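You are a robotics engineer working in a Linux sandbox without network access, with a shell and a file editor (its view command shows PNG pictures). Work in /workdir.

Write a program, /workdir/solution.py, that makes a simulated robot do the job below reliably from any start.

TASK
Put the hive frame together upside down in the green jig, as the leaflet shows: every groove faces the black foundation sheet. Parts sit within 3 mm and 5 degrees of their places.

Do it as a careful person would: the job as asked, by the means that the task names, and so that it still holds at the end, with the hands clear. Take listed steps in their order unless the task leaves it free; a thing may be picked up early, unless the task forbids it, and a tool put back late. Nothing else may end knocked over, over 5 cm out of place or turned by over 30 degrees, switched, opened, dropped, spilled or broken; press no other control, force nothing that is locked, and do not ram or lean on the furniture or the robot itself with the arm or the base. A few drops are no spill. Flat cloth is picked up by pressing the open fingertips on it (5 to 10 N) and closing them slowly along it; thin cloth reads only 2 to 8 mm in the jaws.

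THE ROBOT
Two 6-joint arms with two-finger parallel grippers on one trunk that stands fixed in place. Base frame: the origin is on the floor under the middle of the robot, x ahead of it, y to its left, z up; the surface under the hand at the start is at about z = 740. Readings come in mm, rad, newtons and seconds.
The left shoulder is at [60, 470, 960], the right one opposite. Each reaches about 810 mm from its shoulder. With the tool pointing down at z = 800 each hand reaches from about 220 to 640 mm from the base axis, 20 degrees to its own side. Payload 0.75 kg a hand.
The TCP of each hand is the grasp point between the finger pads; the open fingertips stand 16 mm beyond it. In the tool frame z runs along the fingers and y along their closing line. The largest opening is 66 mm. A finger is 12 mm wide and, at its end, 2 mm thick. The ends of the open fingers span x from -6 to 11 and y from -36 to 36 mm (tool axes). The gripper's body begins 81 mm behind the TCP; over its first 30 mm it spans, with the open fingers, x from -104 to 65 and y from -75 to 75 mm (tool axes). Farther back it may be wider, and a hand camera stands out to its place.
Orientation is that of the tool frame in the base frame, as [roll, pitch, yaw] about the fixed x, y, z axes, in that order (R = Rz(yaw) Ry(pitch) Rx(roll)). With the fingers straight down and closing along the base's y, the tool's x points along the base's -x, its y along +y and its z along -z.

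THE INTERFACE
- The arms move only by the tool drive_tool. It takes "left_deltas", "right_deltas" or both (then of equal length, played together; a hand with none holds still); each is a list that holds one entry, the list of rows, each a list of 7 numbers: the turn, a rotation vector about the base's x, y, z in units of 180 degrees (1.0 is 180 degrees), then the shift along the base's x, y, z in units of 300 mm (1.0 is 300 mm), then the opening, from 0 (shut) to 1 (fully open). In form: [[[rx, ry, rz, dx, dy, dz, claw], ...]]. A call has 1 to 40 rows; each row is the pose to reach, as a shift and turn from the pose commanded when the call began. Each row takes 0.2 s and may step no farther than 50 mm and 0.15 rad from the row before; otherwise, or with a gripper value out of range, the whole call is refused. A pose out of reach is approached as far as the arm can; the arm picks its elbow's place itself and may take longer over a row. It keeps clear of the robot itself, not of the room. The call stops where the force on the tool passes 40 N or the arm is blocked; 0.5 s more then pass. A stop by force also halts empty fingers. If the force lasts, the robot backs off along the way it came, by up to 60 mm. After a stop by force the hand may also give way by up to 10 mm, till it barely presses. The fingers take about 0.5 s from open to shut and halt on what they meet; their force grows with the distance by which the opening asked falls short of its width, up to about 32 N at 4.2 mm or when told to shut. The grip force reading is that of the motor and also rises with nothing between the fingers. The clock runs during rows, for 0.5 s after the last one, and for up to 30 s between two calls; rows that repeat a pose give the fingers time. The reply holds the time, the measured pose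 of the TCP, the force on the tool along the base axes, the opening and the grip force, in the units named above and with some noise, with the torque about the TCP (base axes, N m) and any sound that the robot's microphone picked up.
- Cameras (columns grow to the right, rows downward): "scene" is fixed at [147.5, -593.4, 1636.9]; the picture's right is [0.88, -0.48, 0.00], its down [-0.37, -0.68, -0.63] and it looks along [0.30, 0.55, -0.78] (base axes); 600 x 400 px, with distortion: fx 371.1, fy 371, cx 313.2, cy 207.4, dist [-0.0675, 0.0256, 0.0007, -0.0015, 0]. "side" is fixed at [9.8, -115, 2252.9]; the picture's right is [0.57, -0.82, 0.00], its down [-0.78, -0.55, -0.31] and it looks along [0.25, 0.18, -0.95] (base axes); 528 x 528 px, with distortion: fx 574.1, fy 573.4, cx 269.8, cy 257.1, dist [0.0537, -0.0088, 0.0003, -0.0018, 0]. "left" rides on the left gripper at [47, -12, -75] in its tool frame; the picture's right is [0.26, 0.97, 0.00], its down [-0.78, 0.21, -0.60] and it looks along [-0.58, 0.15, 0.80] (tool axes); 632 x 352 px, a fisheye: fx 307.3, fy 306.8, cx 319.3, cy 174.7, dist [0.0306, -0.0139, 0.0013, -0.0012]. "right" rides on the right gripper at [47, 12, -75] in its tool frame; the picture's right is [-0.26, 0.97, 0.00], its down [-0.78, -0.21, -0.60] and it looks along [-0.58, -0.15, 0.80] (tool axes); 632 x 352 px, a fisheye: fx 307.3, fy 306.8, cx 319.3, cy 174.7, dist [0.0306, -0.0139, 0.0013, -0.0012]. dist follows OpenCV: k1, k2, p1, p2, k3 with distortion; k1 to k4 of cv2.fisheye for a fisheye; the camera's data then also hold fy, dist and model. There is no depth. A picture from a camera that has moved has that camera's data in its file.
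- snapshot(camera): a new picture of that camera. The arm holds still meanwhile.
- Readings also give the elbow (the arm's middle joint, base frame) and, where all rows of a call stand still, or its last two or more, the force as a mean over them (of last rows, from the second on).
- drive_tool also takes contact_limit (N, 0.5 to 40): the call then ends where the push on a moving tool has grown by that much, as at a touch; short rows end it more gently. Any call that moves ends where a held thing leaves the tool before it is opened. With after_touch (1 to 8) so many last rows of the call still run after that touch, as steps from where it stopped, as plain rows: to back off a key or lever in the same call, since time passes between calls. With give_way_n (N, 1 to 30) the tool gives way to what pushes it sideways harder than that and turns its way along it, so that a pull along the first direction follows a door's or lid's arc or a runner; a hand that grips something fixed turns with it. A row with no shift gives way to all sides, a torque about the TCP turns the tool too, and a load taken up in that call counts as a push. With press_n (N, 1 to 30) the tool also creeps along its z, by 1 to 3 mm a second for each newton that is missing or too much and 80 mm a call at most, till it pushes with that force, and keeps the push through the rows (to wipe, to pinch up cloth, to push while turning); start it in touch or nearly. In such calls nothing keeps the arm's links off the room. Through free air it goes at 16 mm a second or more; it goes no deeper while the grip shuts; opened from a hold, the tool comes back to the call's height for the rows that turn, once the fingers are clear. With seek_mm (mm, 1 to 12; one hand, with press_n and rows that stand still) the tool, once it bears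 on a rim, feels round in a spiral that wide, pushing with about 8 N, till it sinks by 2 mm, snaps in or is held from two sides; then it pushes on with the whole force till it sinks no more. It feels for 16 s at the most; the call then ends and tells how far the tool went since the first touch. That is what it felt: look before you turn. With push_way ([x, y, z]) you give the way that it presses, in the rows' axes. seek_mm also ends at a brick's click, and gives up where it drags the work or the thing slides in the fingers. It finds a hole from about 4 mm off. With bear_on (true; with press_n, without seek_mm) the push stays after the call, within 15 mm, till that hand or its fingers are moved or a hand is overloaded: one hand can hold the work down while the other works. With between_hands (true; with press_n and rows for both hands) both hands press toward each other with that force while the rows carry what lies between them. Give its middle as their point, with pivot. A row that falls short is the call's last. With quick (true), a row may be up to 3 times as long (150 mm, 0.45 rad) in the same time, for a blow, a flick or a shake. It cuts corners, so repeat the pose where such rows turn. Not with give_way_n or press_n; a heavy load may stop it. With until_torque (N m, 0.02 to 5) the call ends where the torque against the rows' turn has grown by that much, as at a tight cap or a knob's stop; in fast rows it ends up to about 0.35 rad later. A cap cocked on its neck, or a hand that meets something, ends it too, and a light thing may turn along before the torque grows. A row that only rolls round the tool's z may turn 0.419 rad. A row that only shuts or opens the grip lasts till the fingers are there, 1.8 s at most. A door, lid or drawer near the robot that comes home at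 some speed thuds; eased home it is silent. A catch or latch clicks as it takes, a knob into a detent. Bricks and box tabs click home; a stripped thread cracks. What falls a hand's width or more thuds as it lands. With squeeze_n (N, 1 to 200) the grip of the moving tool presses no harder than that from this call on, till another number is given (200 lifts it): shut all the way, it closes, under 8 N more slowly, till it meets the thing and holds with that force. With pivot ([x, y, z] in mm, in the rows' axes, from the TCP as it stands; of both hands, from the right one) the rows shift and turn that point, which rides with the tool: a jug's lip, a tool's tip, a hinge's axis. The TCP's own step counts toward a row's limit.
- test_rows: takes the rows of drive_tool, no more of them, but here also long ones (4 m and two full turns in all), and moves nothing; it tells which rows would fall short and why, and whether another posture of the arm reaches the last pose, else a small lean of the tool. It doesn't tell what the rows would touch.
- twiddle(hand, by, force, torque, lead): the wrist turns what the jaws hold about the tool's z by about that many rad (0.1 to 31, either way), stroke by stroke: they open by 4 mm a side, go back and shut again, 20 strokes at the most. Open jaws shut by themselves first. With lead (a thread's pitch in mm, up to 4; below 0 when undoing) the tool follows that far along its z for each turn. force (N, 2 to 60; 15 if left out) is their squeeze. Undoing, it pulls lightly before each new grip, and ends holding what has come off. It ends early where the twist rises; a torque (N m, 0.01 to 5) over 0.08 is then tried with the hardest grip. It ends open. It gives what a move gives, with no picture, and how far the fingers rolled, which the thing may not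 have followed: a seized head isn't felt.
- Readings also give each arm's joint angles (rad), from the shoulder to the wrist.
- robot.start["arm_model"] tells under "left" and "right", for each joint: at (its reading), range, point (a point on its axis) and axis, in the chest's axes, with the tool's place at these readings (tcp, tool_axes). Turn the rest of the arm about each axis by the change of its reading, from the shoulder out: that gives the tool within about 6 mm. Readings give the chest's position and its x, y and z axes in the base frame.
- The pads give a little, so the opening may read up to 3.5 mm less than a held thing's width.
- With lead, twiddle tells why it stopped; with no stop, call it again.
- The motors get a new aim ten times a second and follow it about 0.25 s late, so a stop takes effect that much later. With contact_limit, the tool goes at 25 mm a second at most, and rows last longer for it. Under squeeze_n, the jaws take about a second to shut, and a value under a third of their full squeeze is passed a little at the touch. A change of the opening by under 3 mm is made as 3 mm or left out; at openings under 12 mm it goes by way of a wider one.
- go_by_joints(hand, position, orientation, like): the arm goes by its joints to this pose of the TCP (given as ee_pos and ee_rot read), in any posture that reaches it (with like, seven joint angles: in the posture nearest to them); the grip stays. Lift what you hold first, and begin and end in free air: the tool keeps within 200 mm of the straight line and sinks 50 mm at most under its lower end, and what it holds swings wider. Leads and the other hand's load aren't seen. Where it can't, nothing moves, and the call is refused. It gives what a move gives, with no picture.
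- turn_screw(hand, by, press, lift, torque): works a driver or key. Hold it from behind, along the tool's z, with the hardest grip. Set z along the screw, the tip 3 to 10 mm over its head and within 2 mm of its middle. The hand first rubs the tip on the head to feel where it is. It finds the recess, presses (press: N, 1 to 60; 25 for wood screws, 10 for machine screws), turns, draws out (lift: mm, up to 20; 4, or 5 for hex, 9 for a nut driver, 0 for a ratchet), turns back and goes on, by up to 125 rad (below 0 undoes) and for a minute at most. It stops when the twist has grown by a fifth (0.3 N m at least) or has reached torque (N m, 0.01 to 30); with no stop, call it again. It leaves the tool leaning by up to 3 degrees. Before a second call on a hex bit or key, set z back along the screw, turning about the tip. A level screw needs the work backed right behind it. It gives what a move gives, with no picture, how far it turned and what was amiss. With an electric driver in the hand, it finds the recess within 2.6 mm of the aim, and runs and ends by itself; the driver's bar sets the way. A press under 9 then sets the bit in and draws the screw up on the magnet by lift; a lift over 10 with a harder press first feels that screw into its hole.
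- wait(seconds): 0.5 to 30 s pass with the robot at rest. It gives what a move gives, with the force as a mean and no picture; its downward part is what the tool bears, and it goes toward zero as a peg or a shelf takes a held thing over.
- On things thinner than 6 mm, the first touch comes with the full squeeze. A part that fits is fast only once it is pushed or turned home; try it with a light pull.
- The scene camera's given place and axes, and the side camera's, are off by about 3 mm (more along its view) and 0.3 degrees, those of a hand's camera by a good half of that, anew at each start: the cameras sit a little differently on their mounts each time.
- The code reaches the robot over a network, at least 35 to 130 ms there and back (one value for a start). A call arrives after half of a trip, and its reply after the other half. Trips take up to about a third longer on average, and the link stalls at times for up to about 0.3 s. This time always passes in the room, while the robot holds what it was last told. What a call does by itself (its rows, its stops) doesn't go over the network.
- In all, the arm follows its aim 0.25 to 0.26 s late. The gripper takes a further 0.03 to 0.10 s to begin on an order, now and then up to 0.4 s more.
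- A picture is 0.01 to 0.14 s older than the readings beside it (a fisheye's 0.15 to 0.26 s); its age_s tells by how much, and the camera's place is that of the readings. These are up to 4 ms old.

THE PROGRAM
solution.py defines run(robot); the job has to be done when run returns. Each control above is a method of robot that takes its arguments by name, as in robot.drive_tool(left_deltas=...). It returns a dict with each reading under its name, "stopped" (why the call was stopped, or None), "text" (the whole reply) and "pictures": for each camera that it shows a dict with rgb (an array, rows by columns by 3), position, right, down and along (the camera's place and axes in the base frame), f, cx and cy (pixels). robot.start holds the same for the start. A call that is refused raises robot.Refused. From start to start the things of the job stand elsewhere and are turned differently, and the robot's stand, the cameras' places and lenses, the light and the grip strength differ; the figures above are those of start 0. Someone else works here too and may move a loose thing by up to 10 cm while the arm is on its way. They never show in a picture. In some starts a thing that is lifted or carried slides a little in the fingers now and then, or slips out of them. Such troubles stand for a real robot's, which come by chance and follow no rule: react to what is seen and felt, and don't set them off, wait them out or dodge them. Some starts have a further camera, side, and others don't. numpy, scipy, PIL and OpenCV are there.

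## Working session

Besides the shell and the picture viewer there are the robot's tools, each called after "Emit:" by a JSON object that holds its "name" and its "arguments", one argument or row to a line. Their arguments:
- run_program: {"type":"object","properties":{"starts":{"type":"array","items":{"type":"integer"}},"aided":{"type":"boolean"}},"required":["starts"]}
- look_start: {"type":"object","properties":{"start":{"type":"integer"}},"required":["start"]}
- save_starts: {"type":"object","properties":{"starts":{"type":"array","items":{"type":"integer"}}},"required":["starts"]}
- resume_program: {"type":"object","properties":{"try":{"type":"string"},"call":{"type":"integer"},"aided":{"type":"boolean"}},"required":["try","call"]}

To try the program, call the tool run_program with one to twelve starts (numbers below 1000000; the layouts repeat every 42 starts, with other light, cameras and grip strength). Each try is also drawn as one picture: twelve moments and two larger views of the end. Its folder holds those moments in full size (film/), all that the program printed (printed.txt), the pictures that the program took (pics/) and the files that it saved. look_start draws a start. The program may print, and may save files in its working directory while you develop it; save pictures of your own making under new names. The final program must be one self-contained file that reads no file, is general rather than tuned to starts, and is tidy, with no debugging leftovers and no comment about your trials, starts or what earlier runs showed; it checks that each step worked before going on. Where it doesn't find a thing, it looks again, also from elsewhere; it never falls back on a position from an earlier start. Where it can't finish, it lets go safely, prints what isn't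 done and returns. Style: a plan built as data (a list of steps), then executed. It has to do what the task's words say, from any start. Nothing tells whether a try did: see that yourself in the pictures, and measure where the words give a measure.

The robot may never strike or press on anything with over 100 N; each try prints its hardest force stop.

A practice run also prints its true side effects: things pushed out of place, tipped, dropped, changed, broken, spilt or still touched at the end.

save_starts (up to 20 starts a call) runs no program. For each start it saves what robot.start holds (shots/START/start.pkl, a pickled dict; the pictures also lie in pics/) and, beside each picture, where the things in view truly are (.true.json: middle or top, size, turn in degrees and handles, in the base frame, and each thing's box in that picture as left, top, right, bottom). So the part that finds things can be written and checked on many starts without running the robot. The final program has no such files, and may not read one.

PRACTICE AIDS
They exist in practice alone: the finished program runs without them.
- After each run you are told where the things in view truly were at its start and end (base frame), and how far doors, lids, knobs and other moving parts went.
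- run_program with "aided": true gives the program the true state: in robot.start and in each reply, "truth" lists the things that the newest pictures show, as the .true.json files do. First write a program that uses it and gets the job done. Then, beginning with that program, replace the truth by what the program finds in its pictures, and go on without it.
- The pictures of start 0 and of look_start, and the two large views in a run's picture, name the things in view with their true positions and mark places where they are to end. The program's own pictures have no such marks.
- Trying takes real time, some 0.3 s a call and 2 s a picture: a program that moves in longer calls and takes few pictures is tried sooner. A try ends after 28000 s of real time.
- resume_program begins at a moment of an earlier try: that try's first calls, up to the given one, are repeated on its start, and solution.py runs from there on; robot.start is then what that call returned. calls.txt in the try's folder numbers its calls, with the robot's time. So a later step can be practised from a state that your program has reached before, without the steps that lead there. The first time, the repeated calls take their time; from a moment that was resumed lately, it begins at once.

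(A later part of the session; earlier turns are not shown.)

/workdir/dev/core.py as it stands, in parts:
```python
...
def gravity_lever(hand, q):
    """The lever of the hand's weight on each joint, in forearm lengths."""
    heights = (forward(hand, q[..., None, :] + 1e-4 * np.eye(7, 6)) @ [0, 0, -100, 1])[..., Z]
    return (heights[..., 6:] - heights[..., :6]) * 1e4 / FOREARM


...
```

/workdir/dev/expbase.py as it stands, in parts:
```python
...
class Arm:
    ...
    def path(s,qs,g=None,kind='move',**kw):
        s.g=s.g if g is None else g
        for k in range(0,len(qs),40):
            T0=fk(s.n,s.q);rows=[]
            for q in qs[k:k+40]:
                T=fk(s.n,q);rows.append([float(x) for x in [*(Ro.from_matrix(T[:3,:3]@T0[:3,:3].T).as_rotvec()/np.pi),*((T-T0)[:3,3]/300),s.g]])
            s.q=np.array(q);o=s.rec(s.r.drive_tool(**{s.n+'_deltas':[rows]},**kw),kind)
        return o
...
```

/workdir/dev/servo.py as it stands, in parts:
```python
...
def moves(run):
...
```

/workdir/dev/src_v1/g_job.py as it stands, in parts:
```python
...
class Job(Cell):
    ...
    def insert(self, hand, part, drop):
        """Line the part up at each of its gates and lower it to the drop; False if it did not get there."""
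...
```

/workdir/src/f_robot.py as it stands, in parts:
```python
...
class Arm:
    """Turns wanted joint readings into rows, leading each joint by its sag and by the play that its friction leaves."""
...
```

```bash
cd /workdir; cat dev/hooks.py dev/fake.py dev/brief.sh dev/servo.py; ls runs
```

```text
# ===== development hooks =====
import pickle as _pk, time as _tm, copy as _cp, traceback as _tb
SAVE, FAKE = True, None
_LOG, _MOV, _D = [], [], [0]
_NOW = {"t": 0.0, "calls": 0}
np.set_printoptions(precision=2, suppress=True, linewidth=200)
def _say(*a): print(f"[{_NOW['t']:6.1f} c{_NOW['calls']}]" + "  " * _D[0], *a)
def _brief(v):
    if isinstance(v, Grasps): return f"G(p={v.tool[..., :3, 3].round(0)} z={v.tool[..., :3, 2].round(1)} x={v.tool[..., :3, 0].round(1)} w={v.width} c={v.cost:.2f})"
    if isinstance(v, np.ndarray) and v.shape == (4, 4): return f"T{v[:3, 3].round(1)}"
    if isinstance(v, tuple): return "(" + ", ".join(_brief(x) for x in v) + ")"
    if isinstance(v, (list, dict, Picture)) and len(str(v)) > 80: return type(v).__name__
    return str(v)
def _trace(cls, name):
    if not hasattr(cls, name): return
    f = getattr(cls, name)
    def g(self, *a, **k):
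        _say(name, *[_brief(x) for x in a]); _D[0] += 1; t = _tm.process_time()
        try: r = f(self, *a, **k)
        finally: _D[0] -= 1
        if r is not None or name.startswith("choose"): _say(f"  {name} ->", _brief(r), f"({_tm.process_time() - t:.1f}s cpu)")
        return r
    setattr(cls, name, g)
for _n in TRACED if "TRACED" in globals() else "find_group inspect locate choose_grasp choose_hand_over close_in let_go hand_over watch line_up lower put park is_seated grip rediscover press set_down recover stir".split(): _trace(Job, _n)
_snap = Cell.snap
def _snap2(self, camera):
    real = self.robot.snapshot
    p = _snap(self, camera)
    return p
_develop = Cell.develop
def _develop2(self, camera, data):
    p = _develop(self, camera, data); p.id = len(_LOG)
    _LOG.append(dict(cam=camera, data=dict(data), t=_NOW["t"], call=_NOW["calls"], balls=p.balls, grey=p.grey, fits=[], known=list(self.known), held=dict(self.held),
                     before={n: self.belief.relative((camera, "camera"), n) for n in self.known}, eye=self.belief.pose((camera, "camera")), joints=dict(self.belief.joints)))
    return p
Cell.develop = _develop2
_fit_shape = fit_shape
_FITS = []
def fit_shape(picture, shape, guess, covariance, others, rng):
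    f = _fit_shape(picture, shape, guess, covariance, others, rng)
    _FITS.append(None if f is None else (f, surprise(f, guess, covariance)))
    return f
_measure = Cell.measure
def _measure2(self, camera, picture, name, *a, **k):
    _FITS.clear(); before = self.belief.relative((camera, "camera"), name)[0]
    r = _measure(self, camera, picture, name, *a, **k)
    after = self.belief.relative((camera, "camera"), name)[0]
    _LOG[picture.id]["fits"].append((name, r, list(_FITS)))
    _LOG[picture.id]["after"] = {n: self.belief.relative((camera, "camera"), n)[0] for n in self.known}
    if any(_FITS):
        m = [SHAPES[name].middle]
        _say(f"  #{picture.id} {camera} {name}: {r}", " | ".join(f"n{f.seen:.0f} m{f.matched:.2f} f{f.filled:.2f} s{s:.0f}" for f, s in filter(None, _FITS)),
             "moved", (apply(after, m) - apply(before, m))[0].round(1), f"g{self.grooves.get(name, 0):.1f}" if name in self.grooves else "")
    return r
Cell.measure = _measure2
_creep = Cell.creep
def _creep2(self, hand, T, onward, points=np.zeros((1, 3)), *a, **k):
    c = _NOW["calls"]; _TR.clear(); _TR.append((T, points)); r = _creep(self, hand, T, onward, points, *a, **k)
    _say("creep", hand, r, _NOW["calls"] - c, "calls, off", (apply(self.belief.pose(hand), points) - apply(T, points)).round(1).tolist(), " ".join(_TR[1:])); _TR.clear()
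    return r
Cell.creep = _creep2
_TR = []
_nudge = Cell.nudge
def _nudge2(self, hand, *a, **k):
    r = _nudge(self, hand, *a, **k)
    if _TR: _TR.append("(%.1f %.1f %.0f)" % tuple((apply(self.belief.pose(hand), _TR[0][1]) - apply(*_TR[0])).mean(0)))
    else: _say("nudge", hand)
    return r
Cell.nudge = _nudge2
class _Spy:
    def __init__(self, robot): self._r = robot; self.start = robot.start; self.Refused = robot.Refused
    def __getattr__(self, name):
        f = getattr(self._r, name)
        def g(**k):
            o = f(**k); _NOW["calls"] += 1; _NOW["t"] = o.get("t", _NOW["t"])
            if name != "snapshot":
                _MOV.append(dict(name=name, args=k, call=_NOW["calls"], read={a: b for a, b in o.items() if a != "pictures"}))
                x = [l for l in o["text"].split("\n") if l and not any(l.startswith(p) for p in ("t:", "left_", "right_", "chest", "right joints", "left joints"))]
                if x or o["stopped"]: _say("** ", name, list(k), x, o["stopped"])
            elif o.get("truth"): _MOV.append(dict(name=name, call=_NOW["calls"], truth=o["truth"]))
            return o
        return g
_init = Cell.__init__
def _init2(self, robot):
    global JOB
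    JOB = self; _init(self, robot)
Cell.__init__ = _init2
_run = run
def run(robot):
    _LOG.clear(); _MOV.clear(); _NOW.update(t=0.0, calls=0)
    try: _run(_Spy(robot))
    except Exception: print(_tb.format_exc())
    finally:
        b = JOB.belief
        for n in JOB.known: print("END", n, apply(b.pose(n), [SHAPES[n].middle])[0].round(1), apply(b.relative("jig", n)[0], [SHAPES[n].middle])[0].round(1) if "jig" in JOB.known else "")
        for h in HANDS: print("END", h, np.degrees(b.x[b.slot[h, "offset"]]).round(2), np.degrees(b.x[b.slot[h, "sag"]]).round(2))
        if SAVE:
            for e in _LOG: e["fits"] = [(n, r, [None if f is None else (tuple(f[0]), f[1]) for f in fs]) for n, r, fs in e["fits"]]
            _pk.dump(_LOG, open("log.pkl", "wb")); _pk.dump(_MOV, open("mov.pkl", "wb"))
"""Offline stand-in robot (kinematics + simple rendering), for bug hunting only."""
import sys, pickle, json, time, os
sys.path.insert(0,'/workdir/dev')
import numpy as np, cv2
import core as C
from core import *
class Refused(Exception): pass
def layout(n):
    th={}
    for cam in ('scene','side','left','right'):
        f=f'/workdir/shots/{n}/pics/000_{cam}.true.json'
        if os.path.exists(f):
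            for t in json.load(open(f))['things']: th[t['name']]=t
    jx,jy,_=pickle.load(open('/workdir/dev/jigs.pkl','rb'))[n]
    P={}
    def grp(g,x,y,yaw):
        for name,l in GROUPS[g].items(): P[name]=pose((x,y,740),about(Z,np.radians(yaw)))@l
    grp('jig',540 if jx<565 else 590,jy,90)
    def via(g,t,dy): grp(g,*(np.array(t['centre'][:2])+(about(Z,np.radians(t['yaw']))@[0,-dy,0])[:2]),t['yaw'])
    if 'frame bottom bar' in th: via('rest',th['frame bottom bar'],30)
    else: grp('rest',520,-330,-90)
    via('rack',th['foundation sheet'],35)
    rng=np.random.default_rng(n)
    t=th.get('hive frame leaflet') or dict(centre=[P['jig'][0,3]+rng.uniform(165,250),jy+rng.uniform(-100,100)],yaw=rng.uniform(-95,-83));c=np.array(t['centre'][:2])+(about(Z,np.radians(t['yaw']))@[0,-96,0])[:2];grp('leaflet',*c,t['yaw'])
    return P
COL=np.array([(50,130,50),(135,80,45),(215,195,150),(38,36,38)],float)
class Fake:
    Refused=Refused
    def __init__(s,n,seed=0,render=True):
        s.rng=np.random.default_rng(seed+n);s.P=layout(n);s.t=0;s.npic=0;s.ncall=0
        st=pickle.load(open(f'/workdir/shots/{n}/start.pkl','rb'));s.data=st['pictures']
        s.q={h:inverse(h,tool_reading(st,h)) for h in HANDS};s.cmd={h:forward(h,s.q[h]) for h in HANDS}
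        s.off={h:s.rng.normal(size=6)*[.015,.012,.015,.025,.025,.025] for h in HANDS}
        s.open={h:66. for h in HANDS};s.hold={};s.rays={}
        s.mount={h:inv(tool_reading(st,h))@camera_pose(s.data[h]) for h in HANDS}
        s.camerr={c:twist(s.rng.normal(size=6)*([.003]*3+[1.2]*3 if c in HANDS else [.004]*3+[3]*3)) for c in s.data}
        s.start=s.reply();s.start['pictures']={c:s.pic(c) for c in s.data};s.worst={}
    def tool(s,h): return forward(h,s.q[h]+s.off[h])
    def reply(s,text='',stopped=None):
        o=dict(t=s.t,text=text,stopped=stopped,pictures={})
        for h in HANDS:
            T=forward(h,s.q[h]);o[h+'_ee_pos']=np.round(T[:3,3],1).tolist();o[h+'_ee_rot']=np.round(Rotation.from_matrix(T[:3,:3]).as_euler('xyz'),3).tolist()
            o[h+'_opening']=s.open[h];o[h+'_wrist_force']=[0,0,0];o[h+'_finger_force']=0;o[h+'_moment']=[0,0,0]
        return o
    def pic(s,c):
        d=dict(s.data[c]);L=Lens(d)
        if c in HANDS:
            R=forward(c,s.q[c])@s.mount[c];T=s.tool(c)@s.mount[c]@s.camerr[c]
            d.update(position=np.round(R[:3,3],1).tolist(),right=np.round(R[:3,0],3).tolist(),down=np.round(R[:3,1],3).tolist(),along=np.round(R[:3,2],3).tolist())
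        else: T=camera_pose(d)@s.camerr[c]
        if c not in s.rays: s.rays[c]=L.rays(L.pixels(1).reshape(-1,2).astype(float))
        rays=s.rays[c];dep,col,nor,idx=cast([(SHAPES[n],inv(T)@p) for n,p in s.P.items()],rays)
        im=np.tile([105.,100,100],(len(rays),1));hit=col>=0
        sh=0.75+0.25*(nor@T[:3,:3].T@unit(np.array([-.5,.3,.8])));im[hit]=(COL[col]*sh[:,None])[hit]
        for k,(n,p) in enumerate(s.P.items()):
            if n in KINDS and KINDS[n].groove:
                m=idx==k;loc=apply(inv(p)@T,rays[m]*dep[m,None]);g=KINDS[n].groove;ac=np.cross(np.eye(3)[g.along],g.facing)
                im[np.flatnonzero(m)[(np.abs(loc@ac)<2.9)&((loc-SHAPES[n].middle)@g.facing>-1)]]*=.75
        balls=moved(inv(T),np.vstack([moved(s.tool(h),finger_balls(s.open[h])) if h==c else arm_balls(h,s.q[h]+s.off[h],gripper_balls(s.open[h])) for h in HANDS]))
        rf=rays.astype(np.float32)
        for b in balls:
            if b[2]<-b[3]: continue
            al=rf@b[:3].astype(np.float32);m=(al>0)&(al*al>b[:3]@b[:3]-b[3]**2)&(al-b[3]<dep);im[m]=30
        im=cv2.GaussianBlur(im.reshape(*L.size[::-1],3),(0,0),.7)+s.rng.normal(size=(*L.size[::-1],3))*2
        d['rgb']=np.clip(im,0,255).astype(np.uint8);return d
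    def snapshot(s,camera):
        s.npic+=1;s.t+=.2;return dict(pictures={camera:s.pic(camera)},text='',stopped=None)
    def step(s,h,T):
        c=inverse(h,T);c=c+Arm.SAG*gravity_lever(h,c)*1.1+s.rng.normal(size=6)*[.0004,.0004,.0004,.001,.001,.001]
        s.q[h]=np.clip(s.q[h],c-Arm.PLAY*1.1,c+Arm.PLAY*1.1)
        if h in s.hold and len(s.hold)==1: n,L=s.hold[h];s.P[n]=s.tool(h)@L
        heldn=[v[0] for v in s.hold.values()]
        b=arm_balls(h,s.q[h]+s.off[h],gripper_balls(s.open[h]))
        for n,sol in [('furn',FURNITURE)]+[(n,(p,SHAPES[n].boxes)) for n,p in s.P.items()]:
            if n in heldn and s.open[h]<45 and h in s.hold or n==getattr(s,'justlet',None): continue
            g=gaps(b,[sol]).min()
            if g<0 and g<s.worst.get((h,n),0)-1: s.worst[h,n]=g;print(f'   !! {h} arm in {n} {g:.1f}')
        o=OTHER[h];g=ball_gaps(b,arm_balls(o,s.q[o]+s.off[o],gripper_balls(s.open[o]))).min()
        if g<2: print(f'   !! arms touch {g:.1f}')
        if h in s.hold:
            n=s.hold[h][0];pts=apply(s.P[n],SHAPES[n].points[::3])
            for m,p in s.P.items():
                if m==n: continue
                loc=apply(inv(p),pts);loc=loc[box_distance(loc,np.array([SHAPES[m].low,SHAPES[m].high]))<0]
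                if len(loc):
                    g=min((loc@pl[:,:3].T+pl[:,3]).max(1).min() for pl in SHAPES[m].planes)
                    if g<-.8 and g<s.worst.get((n,m),0)-.5: s.worst[n,m]=g;print(f'   !! {n} in {m} {g:.1f}')
    def jaws(s,h,w):
        if w<s.open[h] and h not in s.hold and w<1:
            s.open[h]=0
            for n in KINDS:
                L=inv(s.tool(h))@s.P[n];p=apply(L,SHAPES[n].grid(3));m=(np.abs(p[:,0]-2)<7)&(p[:,2]<16)&(p[:,2]>-20)&(np.abs(p[:,1])<33)
                if m.any():
                    k=np.abs(L[1,:3]).argmax();nr=L[:3,k]*np.sign(L[1,k]);c=p[m].mean(0)
                    print(f'   grip {h} {n}: off {c[1]:.1f} mm, tilt {np.degrees(np.arccos(nr[1])):.1f}')
                    L=pose(c*[1,0,1])@twist(np.r_[np.cross(nr,[0,1,0]),0,0,0])@pose(-c)@L
                    s.hold[h]=(n,L);s.open[h]=(28.4 if n in END_BARS and k==0 else (SHAPES[n].high-SHAPES[n].low)[k])-.6;break
        elif h in s.hold:
            if w>s.open[h]:
                n,_=s.hold.pop(h);s.open[h]=w
                if not s.hold:
                    L=inv(s.P['jig'])@s.P[n];mid=apply(L,[SHAPES[n].middle])[0]
                    z={'top bar':0,'sheet':SHEET_Z,'bottom bar':NOTCH_Z}.get(n,0)+SHAPES[n].middle[2]
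                    print(f'   let go {n} at',mid.round(1),'drop',round(mid[2]-z,1),'tilt',np.degrees(np.arccos(min(1,abs(L[2,2])))).round(1))
                    s.P[n]=lift(z-mid[2])@s.P[n]
        else: s.open[h]=w
    def drive_tool(s,left_deltas=None,right_deltas=None,**kw):
        s.ncall+=1
        for h,d in (('left',left_deltas),('right',right_deltas)):
            if d is None: continue
            rows=np.array(d[0]);assert 1<=len(rows)<=40;T0=s.cmd[h];prev=T0
            Ts=[pose(T0[:3,3]+r[3:6]*300,Rotation.from_rotvec(r[:3]*np.pi).as_matrix()@T0[:3,:3]) for r in rows]
            for T,r in zip(Ts,rows):
                x=untwist(inv(prev)@T);prev=T
                if norm(x[:3])>.15 or norm(x[3:])>50 or not 0<=r[6]<=1: raise Refused(f'step {x}')
            for T,r in zip(Ts,rows):
                s.jaws(h,r[6]*66);s.step(h,T);s.cmd[h]=T;s.t+=.2
        s.t+=.6;return s.reply()
    def go_by_joints(s,hand,position,orientation,like=None):
        s.cmd[hand]=pose(position,Rotation.from_euler('xyz',orientation).as_matrix());s.step(hand,s.cmd[hand]);s.t+=1;return s.reply()
    def wait(s,seconds): s.t+=seconds;return s.reply()
if __name__=='__main__':
    exec(open('/workdir/dev/hooks.py').read(),C.__dict__)
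    for n in map(int,sys.argv[1:]):
        print('=== start',n);r=Fake(n);t=time.time();C.FAKE=r;C.SAVE=False
        C.run(r);print(f'start {n}: sim {r.t:.0f}s pics {r.npic} calls {r.ncall} cpu {time.time()-t:.0f}s')
#!/bin/bash
# brief.sh run_start [width]
grep -v "#" /workdir/runs/$1/printed.txt | grep -vE "^END|(watch|inspect|grip|lower|is_seated|find_group) ->.*True|-> None|choose_hand_over [lr]|choose_grasp [tebs]|find_group|  grip " | sed -E 's/ +/ /g' | cut -c1-${2:-200}
import sys,pickle,glob;sys.path.insert(0,'/workdir/dev')
from core import *
np.set_printoptions(precision=1,suppress=True,linewidth=220)
def rundir(run):
    a,_,b=str(run).partition('_');return sorted(glob.glob(f'/workdir/runs/{int(a):03d}_start{b or "*"}'))[0]
def moves(run):
    M=pickle.load(open(rundir(run)+'/mov.pkl','rb'));cmd={};out=[]
    for m in M:
        if m['name']=='go_by_joints':
            a=m['args'];h=a['hand'];cmd[h]=pose(a['position'],Rotation.from_euler('xyz',a['orientation']).as_matrix());Ts=cmd[h][None]
        elif m['name']=='drive_tool':
            h='left' if 'left_deltas' in m['args'] else 'right';r=np.array(m['args'][h+'_deltas'][0])
            Ts=pose(cmd[h][:3,3]+r[:,3:6]*300,Rotation.from_rotvec(r[:,:3]*np.pi).as_matrix()@cmd[h][:3,:3]);cmd[h]=Ts[-1]
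        else: continue
        out.append(dict(call=m['call'],h=h,T=Ts,c=inverse(h,Ts),q=inverse(h,tool_reading(m['read'],h)),R=tool_reading(m['read'],h),read=m['read'],qr=np.delete(m['read'][h+'_joint angles'],2)))
    return out
if __name__=='__main__':
    last={}
    for m in moves(sys.argv[1]):
        h=m['h']
        if h in last and int(sys.argv[2])<=m['call']<=int(sys.argv[3]):
            l=last[h]
            print(m['call'],h[0],len(m['c']),'dc',(m['c'][-1]-l['c'][-1])*1e3,'dq',(m['q']-l['q'])*1e3,'q-c',(m['q']-m['c'][-1])*1e3,'dp',(m['R']-l['R'])[:3,3],'F',np.round(m['read'][h+'_wrist_force']))
        last[h]=m
    print(last['right']['q'])
004_start3
005_start0
006_start0
007_start0
008_start0
009_start0
010_start0
011_start0
012_start0
013_start0
014_start0
015_start0
015_start5
015_start7
```

```bash
cd /workdir; cat dev/plot.py; cat > dev/j1.py <<'E'
import sys;sys.path.insert(0,'/workdir/dev')
from servo import *
rows=[]
for run in ['15_0','15_7','15_5']:
    last={}
    for m in moves(run):
        h=m['h']
        if h in last:
            l=last[h]
            cprev=m['c'][-3] if len(m['c'])>2 else l['c'][-1]
            rows.append(dict(run=run,h=h,call=m['call'],n=len(m['c']),dc=m['c'][-1]-l['c'][-1],dlast=m['c'][-1]-cprev,dq=m['q']-l['q'],lag=m['q']-m['c'][-1],lag0=l['q']-l['c'][-1],q=m['q'],g=gravity_lever(h,m['q']),open=m['read'][h+'_opening']))
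        last[h]=m
import pickle;pickle.dump(rows,open('/workdir/dev/jrows.pkl','wb'))
# picture: for each joint, lag after vs dq (clipped)
W=420;im=np.full((2*W,3*W,3),255,np.uint8)
for j in range(6):
    ox,oy=(j%3)*W,(j//3)*W
    cv2.line(im,(ox,oy+W//2),(ox+W,oy+W//2),(200,200,200));cv2.line(im,(ox+W//2,oy),(ox+W//2,oy+W),(200,200,200));cv2.rectangle(im,(ox,oy),(ox+W,oy+W),(0,0,0))
    for t in range(-40,41,10):
        cv2.line(im,(ox+W//2-4,oy+W//2-t*5),(ox+W//2+4,oy+W//2-t*5),(0,0,0));cv2.line(im,(ox+W//2+t*5,oy+W//2-4),(ox+W//2+t*5,oy+W//2+4),(0,0,0))
    cv2.putText(im,f'J{j+1} x=dq y=lag-sag',(ox+5,oy+15),0,.5,(0,0,0))
    for r in rows:
        if np.abs(r['dc']).max()>.12: continue
        x=np.clip(r['dq'][j]*1e3,-40,40);y=(r['lag'][j]-Arm.SAG[j]*r['g'][j])*1e3
        cv2.circle(im,(int(ox+W/2+5*x),int(oy+W/2-5*y)),2,(255,0,0) if r['h']=='left' else (0,0,255),-1)
cv2.imwrite('/workdir/view/a.png',im)
E
python dev/j1.py
```

```text
import numpy as np,cv2
def plot(rows,fn,w=1500,h=170,lim=None):
    ims=[]
    for title,ys in rows:
        im=np.full((h,w,3),255,np.uint8);ys=np.atleast_2d(ys);lo,hi=(ys.min(),ys.max()) if lim is None else lim
        for k,y in enumerate(ys):
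            p=np.c_[np.linspace(60,w-10,len(y)),h-10-(y-lo)/(hi-lo+1e-9)*(h-30)].astype(np.int32);c=[(0,0,220),(0,150,0),(220,0,0),(0,0,0)][k%4]
            cv2.polylines(im,[p],False,c,1,cv2.LINE_AA)
            for a in p: cv2.circle(im,tuple(map(int,a)),2,c,-1)
        cv2.putText(im,f'{title} [{lo:.1f},{hi:.1f}]',(5,14),0,.5,(0,0,0),1);ims.append(im)
    cv2.imwrite(fn,np.vstack(ims))
```

View /workdir/view/a.png

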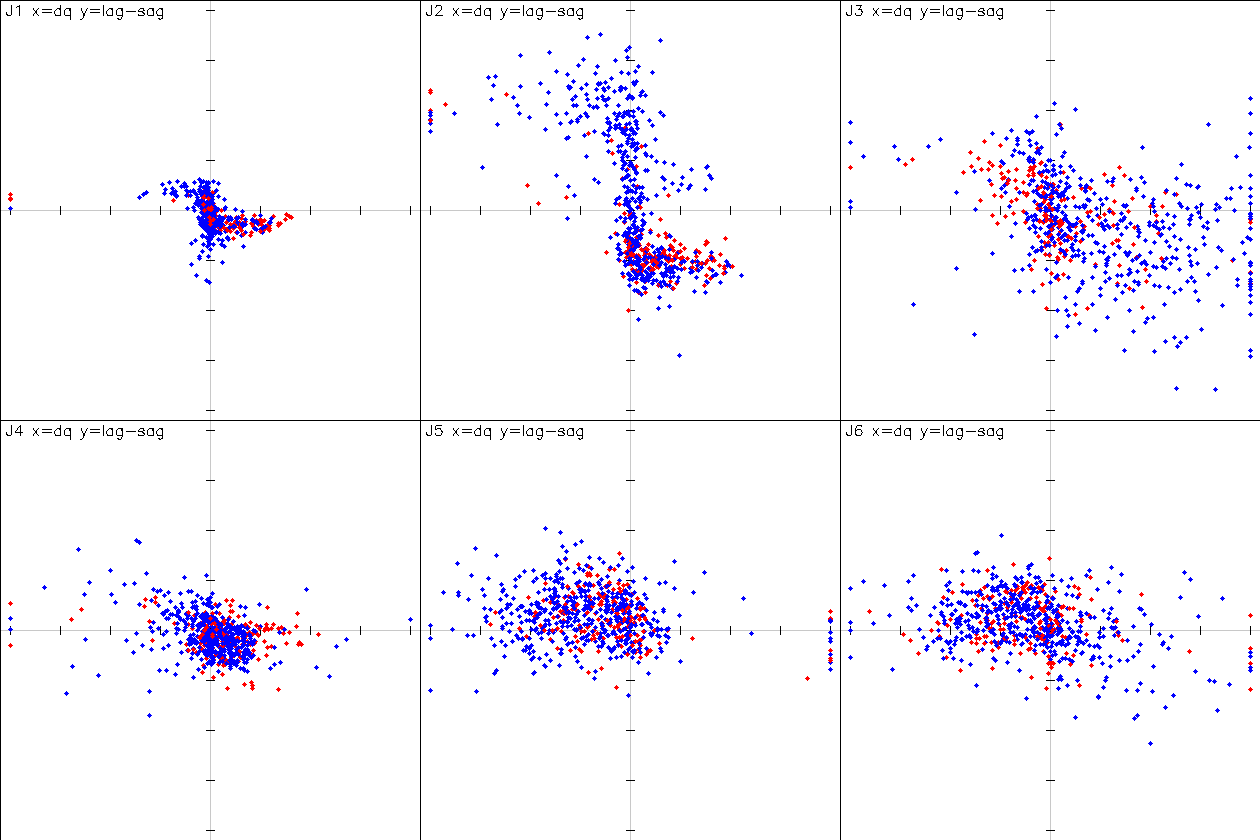

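```bash
cd /workdir; dev/brief.sh 015_start0 330 | grep -n creep | head -40
```

```text
7:[ 66.4 c36] creep right True 8 calls, off [[-0.6, 0.3, 0.4]] (-6.4 -26.0 33) (-5.8 -23.0 27) (-5.3 -17.3 22) (-3.0 -16.6 19) (-2.2 -11.7 15) (-1.4 -7.3 9) (-0.9 -3.3 4) (-0.6 0.3 0)
11:[ 103.9 c55] creep right True 6 calls, off [[-0.0, -1.2, -0.5], [0.2, -1.2, -1.7]] (-1.1 -0.3 15) (-1.2 -0.6 11) (0.7 -0.5 9) (0.3 -0.7 7) (0.0 -1.0 2) (0.1 -1.2 -1)
12:[ 110.0 c62] creep right True 5 calls, off [[-1.2, 0.6, -3.2], [-2.6, 0.6, -3.2]] (1.6 -0.3 7) (1.7 0.1 6) (-0.9 -0.4 1) (-0.8 -0.2 1) (-1.9 0.6 -3)
13:[ 121.0 c70] creep right True 5 calls, off [[0.2, 0.2, -0.3], [-0.3, 0.2, -0.7]] (-2.2 -1.7 12) (-0.5 -0.9 10) (-0.2 -0.6 8) (-0.1 -0.2 5) (-0.1 0.2 -1)
14:[ 125.2 c75] creep right True 3 calls, off [[-0.7, -0.9, 0.1], [-1.5, -0.9, 0.3]] (1.4 0.7 9) (1.6 0.7 7) (-1.1 -0.9 0)
15:[ 136.6 c83] creep right True 5 calls, off [[-0.7, -0.3, -2.2], [-0.6, -0.3, -2.4]] (-1.1 -1.3 10) (-0.2 -0.6 10) (0.0 -0.5 8) (1.8 0.6 4) (-0.6 -0.3 -2)
16:[ 139.8 c87] creep right True 2 calls, off [[-1.8, -0.6, -2.5], [-2.1, -0.6, -3.3]] (-0.5 -0.1 4) (-1.9 -0.6 -3)
18:[ 151.8 c96] creep right True 7 calls, off [[0.9, 0.9, -0.7], [0.2, 0.9, 0.1]] (-1.4 -0.8 36) (-1.3 -0.6 29) (0.5 1.8 27) (0.2 1.8 20) (0.5 2.3 13) (-0.2 1.4 8) (0.6 0.9 -0)
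29:[ 201.2 c123] creep left True 11 calls, off [[-0.9, -0.0, -1.3]] (10.5 38.5 25) (10.9 35.9 26) (11.7 34.3 24) (10.4 34.2 20) (9.4 29.0 17) (7.4 22.4 12) (4.3 19.6 9) (4.6 15.1 8) (3.9 10.1 6) (1.1 4.4 2) (-0.9 -0.0 -1)
33:[ 248.7 c142] creep left True 4 calls, off [[0.5, -0.1, -0.2], [0.5, -0.1, -0.1]] (-0.2 -0.9 17) (0.5 -0.2 14) (0.4 0.4 6) (0.5 -0.1 -0)
34:[ 251.9 c146] creep left True 2 calls, off [[-0.0, 1.2, -0.6], [-0.0, 1.2, -0.7]] (0.8 0.4 2) (-0.0 1.2 -1)
35:[ 263.9 c155] creep left True 6 calls, off [[-0.8, -0.5, -1.0], [-0.8, -0.6, -1.0]] (-0.7 0.0 15) (-0.4 -0.1 12) (0.5 -0.7 7) (-0.4 -0.9 4) (-0.0 -1.1 3) (-0.8 -0.6 -1)
36:[ 267.8 c160] creep left True 3 calls, off [[0.7, 1.0, -0.3], [0.7, 1.0, -0.2]] (0.6 0.5 4) (0.9 0.7 2) (0.7 1.0 -0)
38:[ 281.3 c170] creep left False 8 calls, off [[5.8, -0.2, 10.0], [5.8, -0.2, 10.3]] (0.6 1.9 50) (-1.5 1.1 40) (-0.9 0.5 34) (0.7 0.2 28) (1.2 0.4 21) (3.0 0.5 17) (4.2 0.6 12) (5.8 -0.2 10)
40:[ 289.6 c173] creep left True 2 calls, off [[0.7, 0.3, 0.4], [0.7, 0.3, 0.4]] (0.5 0.4 3) (0.7 0.3 0)
51:[ 338.7 c200] creep left True 8 calls, off [[-0.4, -0.7, 0.3]] (-21.8 6.0 41) (-19.8 4.6 35) (-16.1 4.3 28) (-13.1 3.2 22) (-10.0 2.0 18) (-6.5 1.6 10) (-2.7 1.3 5) (-0.4 -0.7 0)
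56:[ 383.2 c223] creep right True 13 calls, off [[-0.8, -0.1, 0.5]] (23.6 -36.7 15) (22.4 -33.1 14) (21.8 -29.1 15) (20.4 -27.6 14) (19.3 -25.4 14) (17.1 -23.9 13) (15.5 -21.8 12) (14.2 -20.6 9) (9.8 -15.2 6) (5.8 -10.6 3) (5.4 -7.2 2) (3.1 -4.9 2) (-0.8 -0.1 0)
61:[ 429.2 c244] creep right True 7 calls, off [[-1.1, -0.1, -0.4], [-1.1, -0.3, -0.4]] (1.7 1.0 17) (1.2 1.0 16) (0.4 1.1 13) (-1.2 1.1 10) (-1.9 1.1 7) (-1.0 0.0 3) (-1.1 -0.2 -0)
62:[ 435.3 c251] creep right True 5 calls, off [[0.5, -0.5, 0.2], [0.5, -0.5, 0.2]] (0.8 0.5 7) (1.5 -0.1 5) (1.8 0.0 4) (1.9 -0.1 2) (0.5 -0.5 0)
64:[ 449.6 c261] creep right True 8 calls, off [[-1.3, -0.7, 0.1], [-1.3, -0.7, 0.1]] (-0.1 -1.1 52) (-1.8 -1.2 42) (-3.2 -1.1 33) (-0.7 -0.3 26) (-1.7 -0.6 19) (-2.6 -0.9 11) (-1.2 -0.9 6) (-1.3 -0.7 0)
82:[ 527.5 c298] creep left True 12 calls, off [[1.2, -0.3, -1.0]] (7.3 28.0 38) (7.9 27.5 38) (6.9 26.7 33) (5.2 22.9 26) (5.4 19.8 26) (5.5 15.7 22) (4.1 14.8 17) (1.3 10.3 8) (0.6 6.7 7) (0.3 5.0 4) (0.3 1.7 3) (1.2 -0.3 -1)
93:[ 594.4 c325] creep right True 11 calls, off [[0.3, 1.3, -0.3]] (-3.6 -49.9 -4) (-2.7 -48.0 -5) (-2.9 -43.6 -6) (-2.0 -36.6 -5) (-1.5 -31.2 -5) (-1.3 -28.9 -5) (-0.9 -24.5 -4) (-1.5 -18.2 -2) (-1.3 -10.7 -1) (-1.0 -5.1 -1) (0.3 1.3 -0)
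98:[ 650.0 c348] creep right True 9 calls, off [[-1.1, 0.3, 0.0], [-1.8, 0.3, 0.0]] (-0.2 -3.2 17) (-1.7 -0.2 19) (1.0 -1.1 19) (0.7 -0.2 16) (0.8 -1.0 12) (1.4 -1.0 11) (-1.3 1.7 6) (-0.7 1.2 5) (-1.5 0.3 0)
99:[ 654.6 c353] creep right True 3 calls, off [[-0.0, -0.1, -1.2], [-1.2, -0.1, -1.4]] (-1.0 -0.1 5) (-0.4 0.5 4) (-0.6 -0.1 -1)
101:[ 685.9 c372] creep right True 17 calls, off [[-1.7, -1.3, 0.9], [-3.1, -1.3, 0.4]] (-0.5 -1.0 115) (-1.0 -0.2 107) (-1.6 -1.0 98) (-0.6 -0.4 92) (-0.9 -0.7 83) (0.4 -0.9 72) (-0.8 -1.3 66) (-0.5 -0.8 62) (-0.1 -1.2 55) (0.0 -1.0 49) (-2.1 -1.3 41) (-0.9 -0.9 35) (-1.9 -1.6 28) (-1.8 -1.3 22) (-2.5 -1.2 13) (-2.5 -1.4 7) (-2.4 -
117:[ 748.7 c408] creep right True 12 calls, off [[-0.6, 0.3, -0.7]] (-5.4 -28.3 36) (-4.8 -26.4 33) (-3.9 -25.1 33) (-4.7 -23.7 28) (-4.8 -19.6 22) (-4.9 -17.1 21) (-2.6 -12.9 15) (-0.1 -9.1 11) (1.1 -7.6 10) (0.4 -6.1 7) (-0.3 -4.0 6) (-0.6 0.3 -1)
122:[ 790.6 c426] creep right True 4 calls, off [[0.4, -0.6, -0.3], [0.7, -0.6, 0.0]] (-1.3 -2.2 4) (-0.2 -1.8 4) (0.4 -0.3 4) (0.5 -0.6 -0)
123:[ 796.7 c433] creep right True 5 calls, off [[-1.1, 0.1, -2.7], [-1.2, 0.1, -2.5]] (-0.1 -1.0 5) (0.3 -0.5 5) (0.4 0.0 1) (0.2 0.5 1) (-1.2 0.1 -3)
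125:[ 802.3 c438] creep right False 3 calls, off [[0.2, 0.2, 0.3], [-0.4, 0.2, 1.1]] (-1.3 -0.5 7) (-0.4 -0.1 5) (-0.1 0.2 1)
127:[ 807.8 c439] creep right True 0 calls, off [[-1.4, 1.2, -0.3], [-1.4, 1.2, 1.0]] 
```

```bash
cd /workdir; cat dev/exp9.py dev/expbase.py; python dev/servo.py 14 1 60 | cut -c1-220
```

```text
import pickle
def run(robot):
    c=Cell(robot);c.surveyed=True;rng=np.random.default_rng(2);out=[]
    for h in HANDS: c.get_in_step(h)
    c.park("left");h="right";arm=c.arms[h]
    T0=pose((560,-120,900),frame_along((1,0,-.6),UP))
    c.go(h,c.belief.joints_for(h,T0));C=[forward(h,arm.command)]
    def call(kind,rows):
        rows=np.array(rows,float)
        o=robot.drive_tool(right_deltas=[[[*(r[:3]/np.pi).tolist(),*(r[3:]/300).tolist(),1.0] for r in rows]])
        C[0]=pose(C[0][:3,3]+rows[-1,3:],Rotation.from_rotvec(rows[-1,:3]).as_matrix()@C[0][:3,:3])
        out.append((kind,C[0],tool_reading(o,h),o['right_joint angles']))
    d=np.array([0,0,0,-10,8,18.]);z=np.zeros(6)
    for k in range(6): call('same',[d,d,d/2,z,z])
    for k in range(8):
        e=np.r_[0,0,0,rng.uniform(-1,1,3)];call('offs',[d,d,d/2,e,e])
    for k in range(8):
        s=rng.uniform(1,2);call('len',[d*s,d*s,d*s/2,z,z])
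    for k in range(8):
        w=np.r_[rng.uniform(-.03,.03,3),0,0,0];call('rot',[w+d,w+d,d,d/2,z,z])
    for k in range(8):
        e=np.r_[0,0,0,rng.uniform(-1,1,3)];call('slow',[d,d]+[e+d*t for t in np.linspace(1,0,20)]+[e])
    for k in range(8):
        e=np.r_[0,0,0,rng.uniform(-1,1,3)];call('jump',[e+d,e+d,e,e,e])
    for k in range(8):
        e=np.r_[0,0,0,rng.uniform(-1,1,3)];call('hold',[e+d,e+d,e+d/2]+[e]*10)
    for k in range(14): call('down3',[[0,0,0,0,0,-3.]])
    call('up',[[0,0,0,0,0,42.]]*2)
    for k in range(8): call('down8',[[0,0,0,0,0,-8.]])
    pickle.dump(out,open("out.pkl","wb"))
import numpy as np, pickle, time, cv2
from scipy.spatial.transform import Rotation as Ro
def rot(v): return Ro.from_rotvec(v).as_matrix()
def Rz(a): return rot([0,0,np.radians(a)])
def Ry(a): return rot([0,np.radians(a),0])
def Rx(a): return rot([np.radians(a),0,0])
def pose(p=(0,0,0),R=np.eye(3)):
    T=np.eye(4);T[:3,:3]=R;T[:3,3]=p;return T
def inv(T): return pose(-T[:3,:3].T@T[:3,3],T[:3,:3].T)
def frame(z,x):
    z=np.array(z,float);z/=np.linalg.norm(z);x=np.array(x,float);x-=z*(x@z);x/=np.linalg.norm(x);return np.array([x,np.cross(z,x),z]).T
DOWN=np.diag([-1.,1.,-1.])
LIM=np.array([[-3.05,3.05],[-1.81,1.22],[.2,3.1],[-3.0,3.0],[.15,2.15],[-3.0,3.0]])
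def fk(h,q):
    s=1 if h=='right' else -1
    R=rot([0,0,s*q[0]])@rot([0,q[1],0]);p=np.array([60,-470*s,960.])+R@[59.5,0,300];R=R@rot([0,q[2],0]);p=p+R@[0,0,300]
    R=R@rot([0,0,s*q[3]])@rot([0,q[4],0])@rot([0,0,s*q[5]]);return pose(p+R@[0,0,199.7],R)
def ik(h,T):
    s=1 if h=='right' else -1
    w=T[:3,3]-199.7*T[:3,2]-[60,-470*s,960];d=np.linalg.norm(w);L1=np.hypot(59.5,300);al=np.arctan2(59.5,300)
    if d>604: return None
    q1=np.arctan2(w[1],w[0]);e=np.arccos((d*d-L1*L1-300**2)/(600*L1));q2=np.arctan2(np.hypot(w[0],w[1]),w[2])-np.arctan2(300*np.sin(e),L1+300*np.cos(e))-al;q3=e+al
    M=(rot([0,0,q1])@rot([0,q2+q3,0])).T@T[:3,:3]
    q=np.array([s*q1,q2,q3,s*np.arctan2(M[1,2],M[0,2]),np.arccos(M[2,2]),s*np.arctan2(M[2,1],-M[2,0])])
    return q if (q>LIM[:,0]).all() and (q<LIM[:,1]).all() else None
LOG=[];MOV=[]
class Arm:
    def __init__(s,robot,n):
        s.r=robot;s.n=n;st=robot.start;s.g=1.
        s.q=ik(n,pose(st[n+'_ee_pos'],DOWN));T=fk(n,s.q)
        s.rec(robot.go_by_joints(hand=n,position=T[:3,3].tolist(),orientation=Ro.from_matrix(T[:3,:3]).as_euler('xyz').tolist()),'sync')
    def rec(s,o,kind):
        MOV.append(dict(h=s.n,q=s.q.copy(),g=s.g,kind=kind,read={k:v for k,v in o.items() if k!='pictures'}))
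        x=[l for l in o['text'].split('\n') if not any(l.startswith(k) for k in('t:','left_','right_','chest','right joints','left joints'))]
        if x or o['stopped']: print(s.n,kind,x,o['stopped'])
        return o
    def path(s,qs,g=None,kind='move',**kw):
        s.g=s.g if g is None else g
        for k in range(0,len(qs),40):
            T0=fk(s.n,s.q);rows=[]
            for q in qs[k:k+40]:
                T=fk(s.n,q);rows.append([float(x) for x in [*(Ro.from_matrix(T[:3,:3]@T0[:3,:3].T).as_rotvec()/np.pi),*((T-T0)[:3,3]/300),s.g]])
            s.q=np.array(q);o=s.rec(s.r.drive_tool(**{s.n+'_deltas':[rows]},**kw),kind)
        return o
    def goq(s,q,g=None,hold=1,kind='move',step=35,**kw):
        Ts=[fk(s.n,s.q+(q-s.q)*t) for t in np.linspace(0,1,11)]
        n=max(max(np.linalg.norm((a-b)[:3,3])/step,Ro.from_matrix(a[:3,:3]@b[:3,:3].T).magnitude()/.13) for a,b in zip(Ts,Ts[1:]));n=max(1,int(np.ceil(n*10)))
        return s.path([s.q+(q-s.q)*k/n for k in range(1,n+1)]+[q]*hold,g,kind,**kw)
    def go(s,p,R,**kw):
        q=ik(s.n,pose(p,R));assert q is not None,(s.n,p,R);return s.goq(q,**kw)
    def snap(s,tag,cam=None):
        cam=cam or s.n;o=s.r.snapshot(camera=cam)
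        LOG.append(dict(tag=tag,cam=cam,pic=dict(o['pictures'][cam]),read=MOV[-1]['read'],truth=o.get('truth')))Traceback (most recent call last):
  File "/workdir/dev/servo.py", line 19, in <module>
    for m in moves(sys.argv[1]):
             ~~~~~^^^^^^^^^^^^^
  File "/workdir/dev/servo.py", line 7, in moves
    M=pickle.load(open(rundir(run)+'/mov.pkl','rb'));cmd={};out=[]
                  ~~~~^^^^^^^^^^^^^^^^^^^^^^^^^^^^^
FileNotFoundError: [Errno 2] No such file or directory: '/workdir/runs/014_start0/mov.pkl'
```

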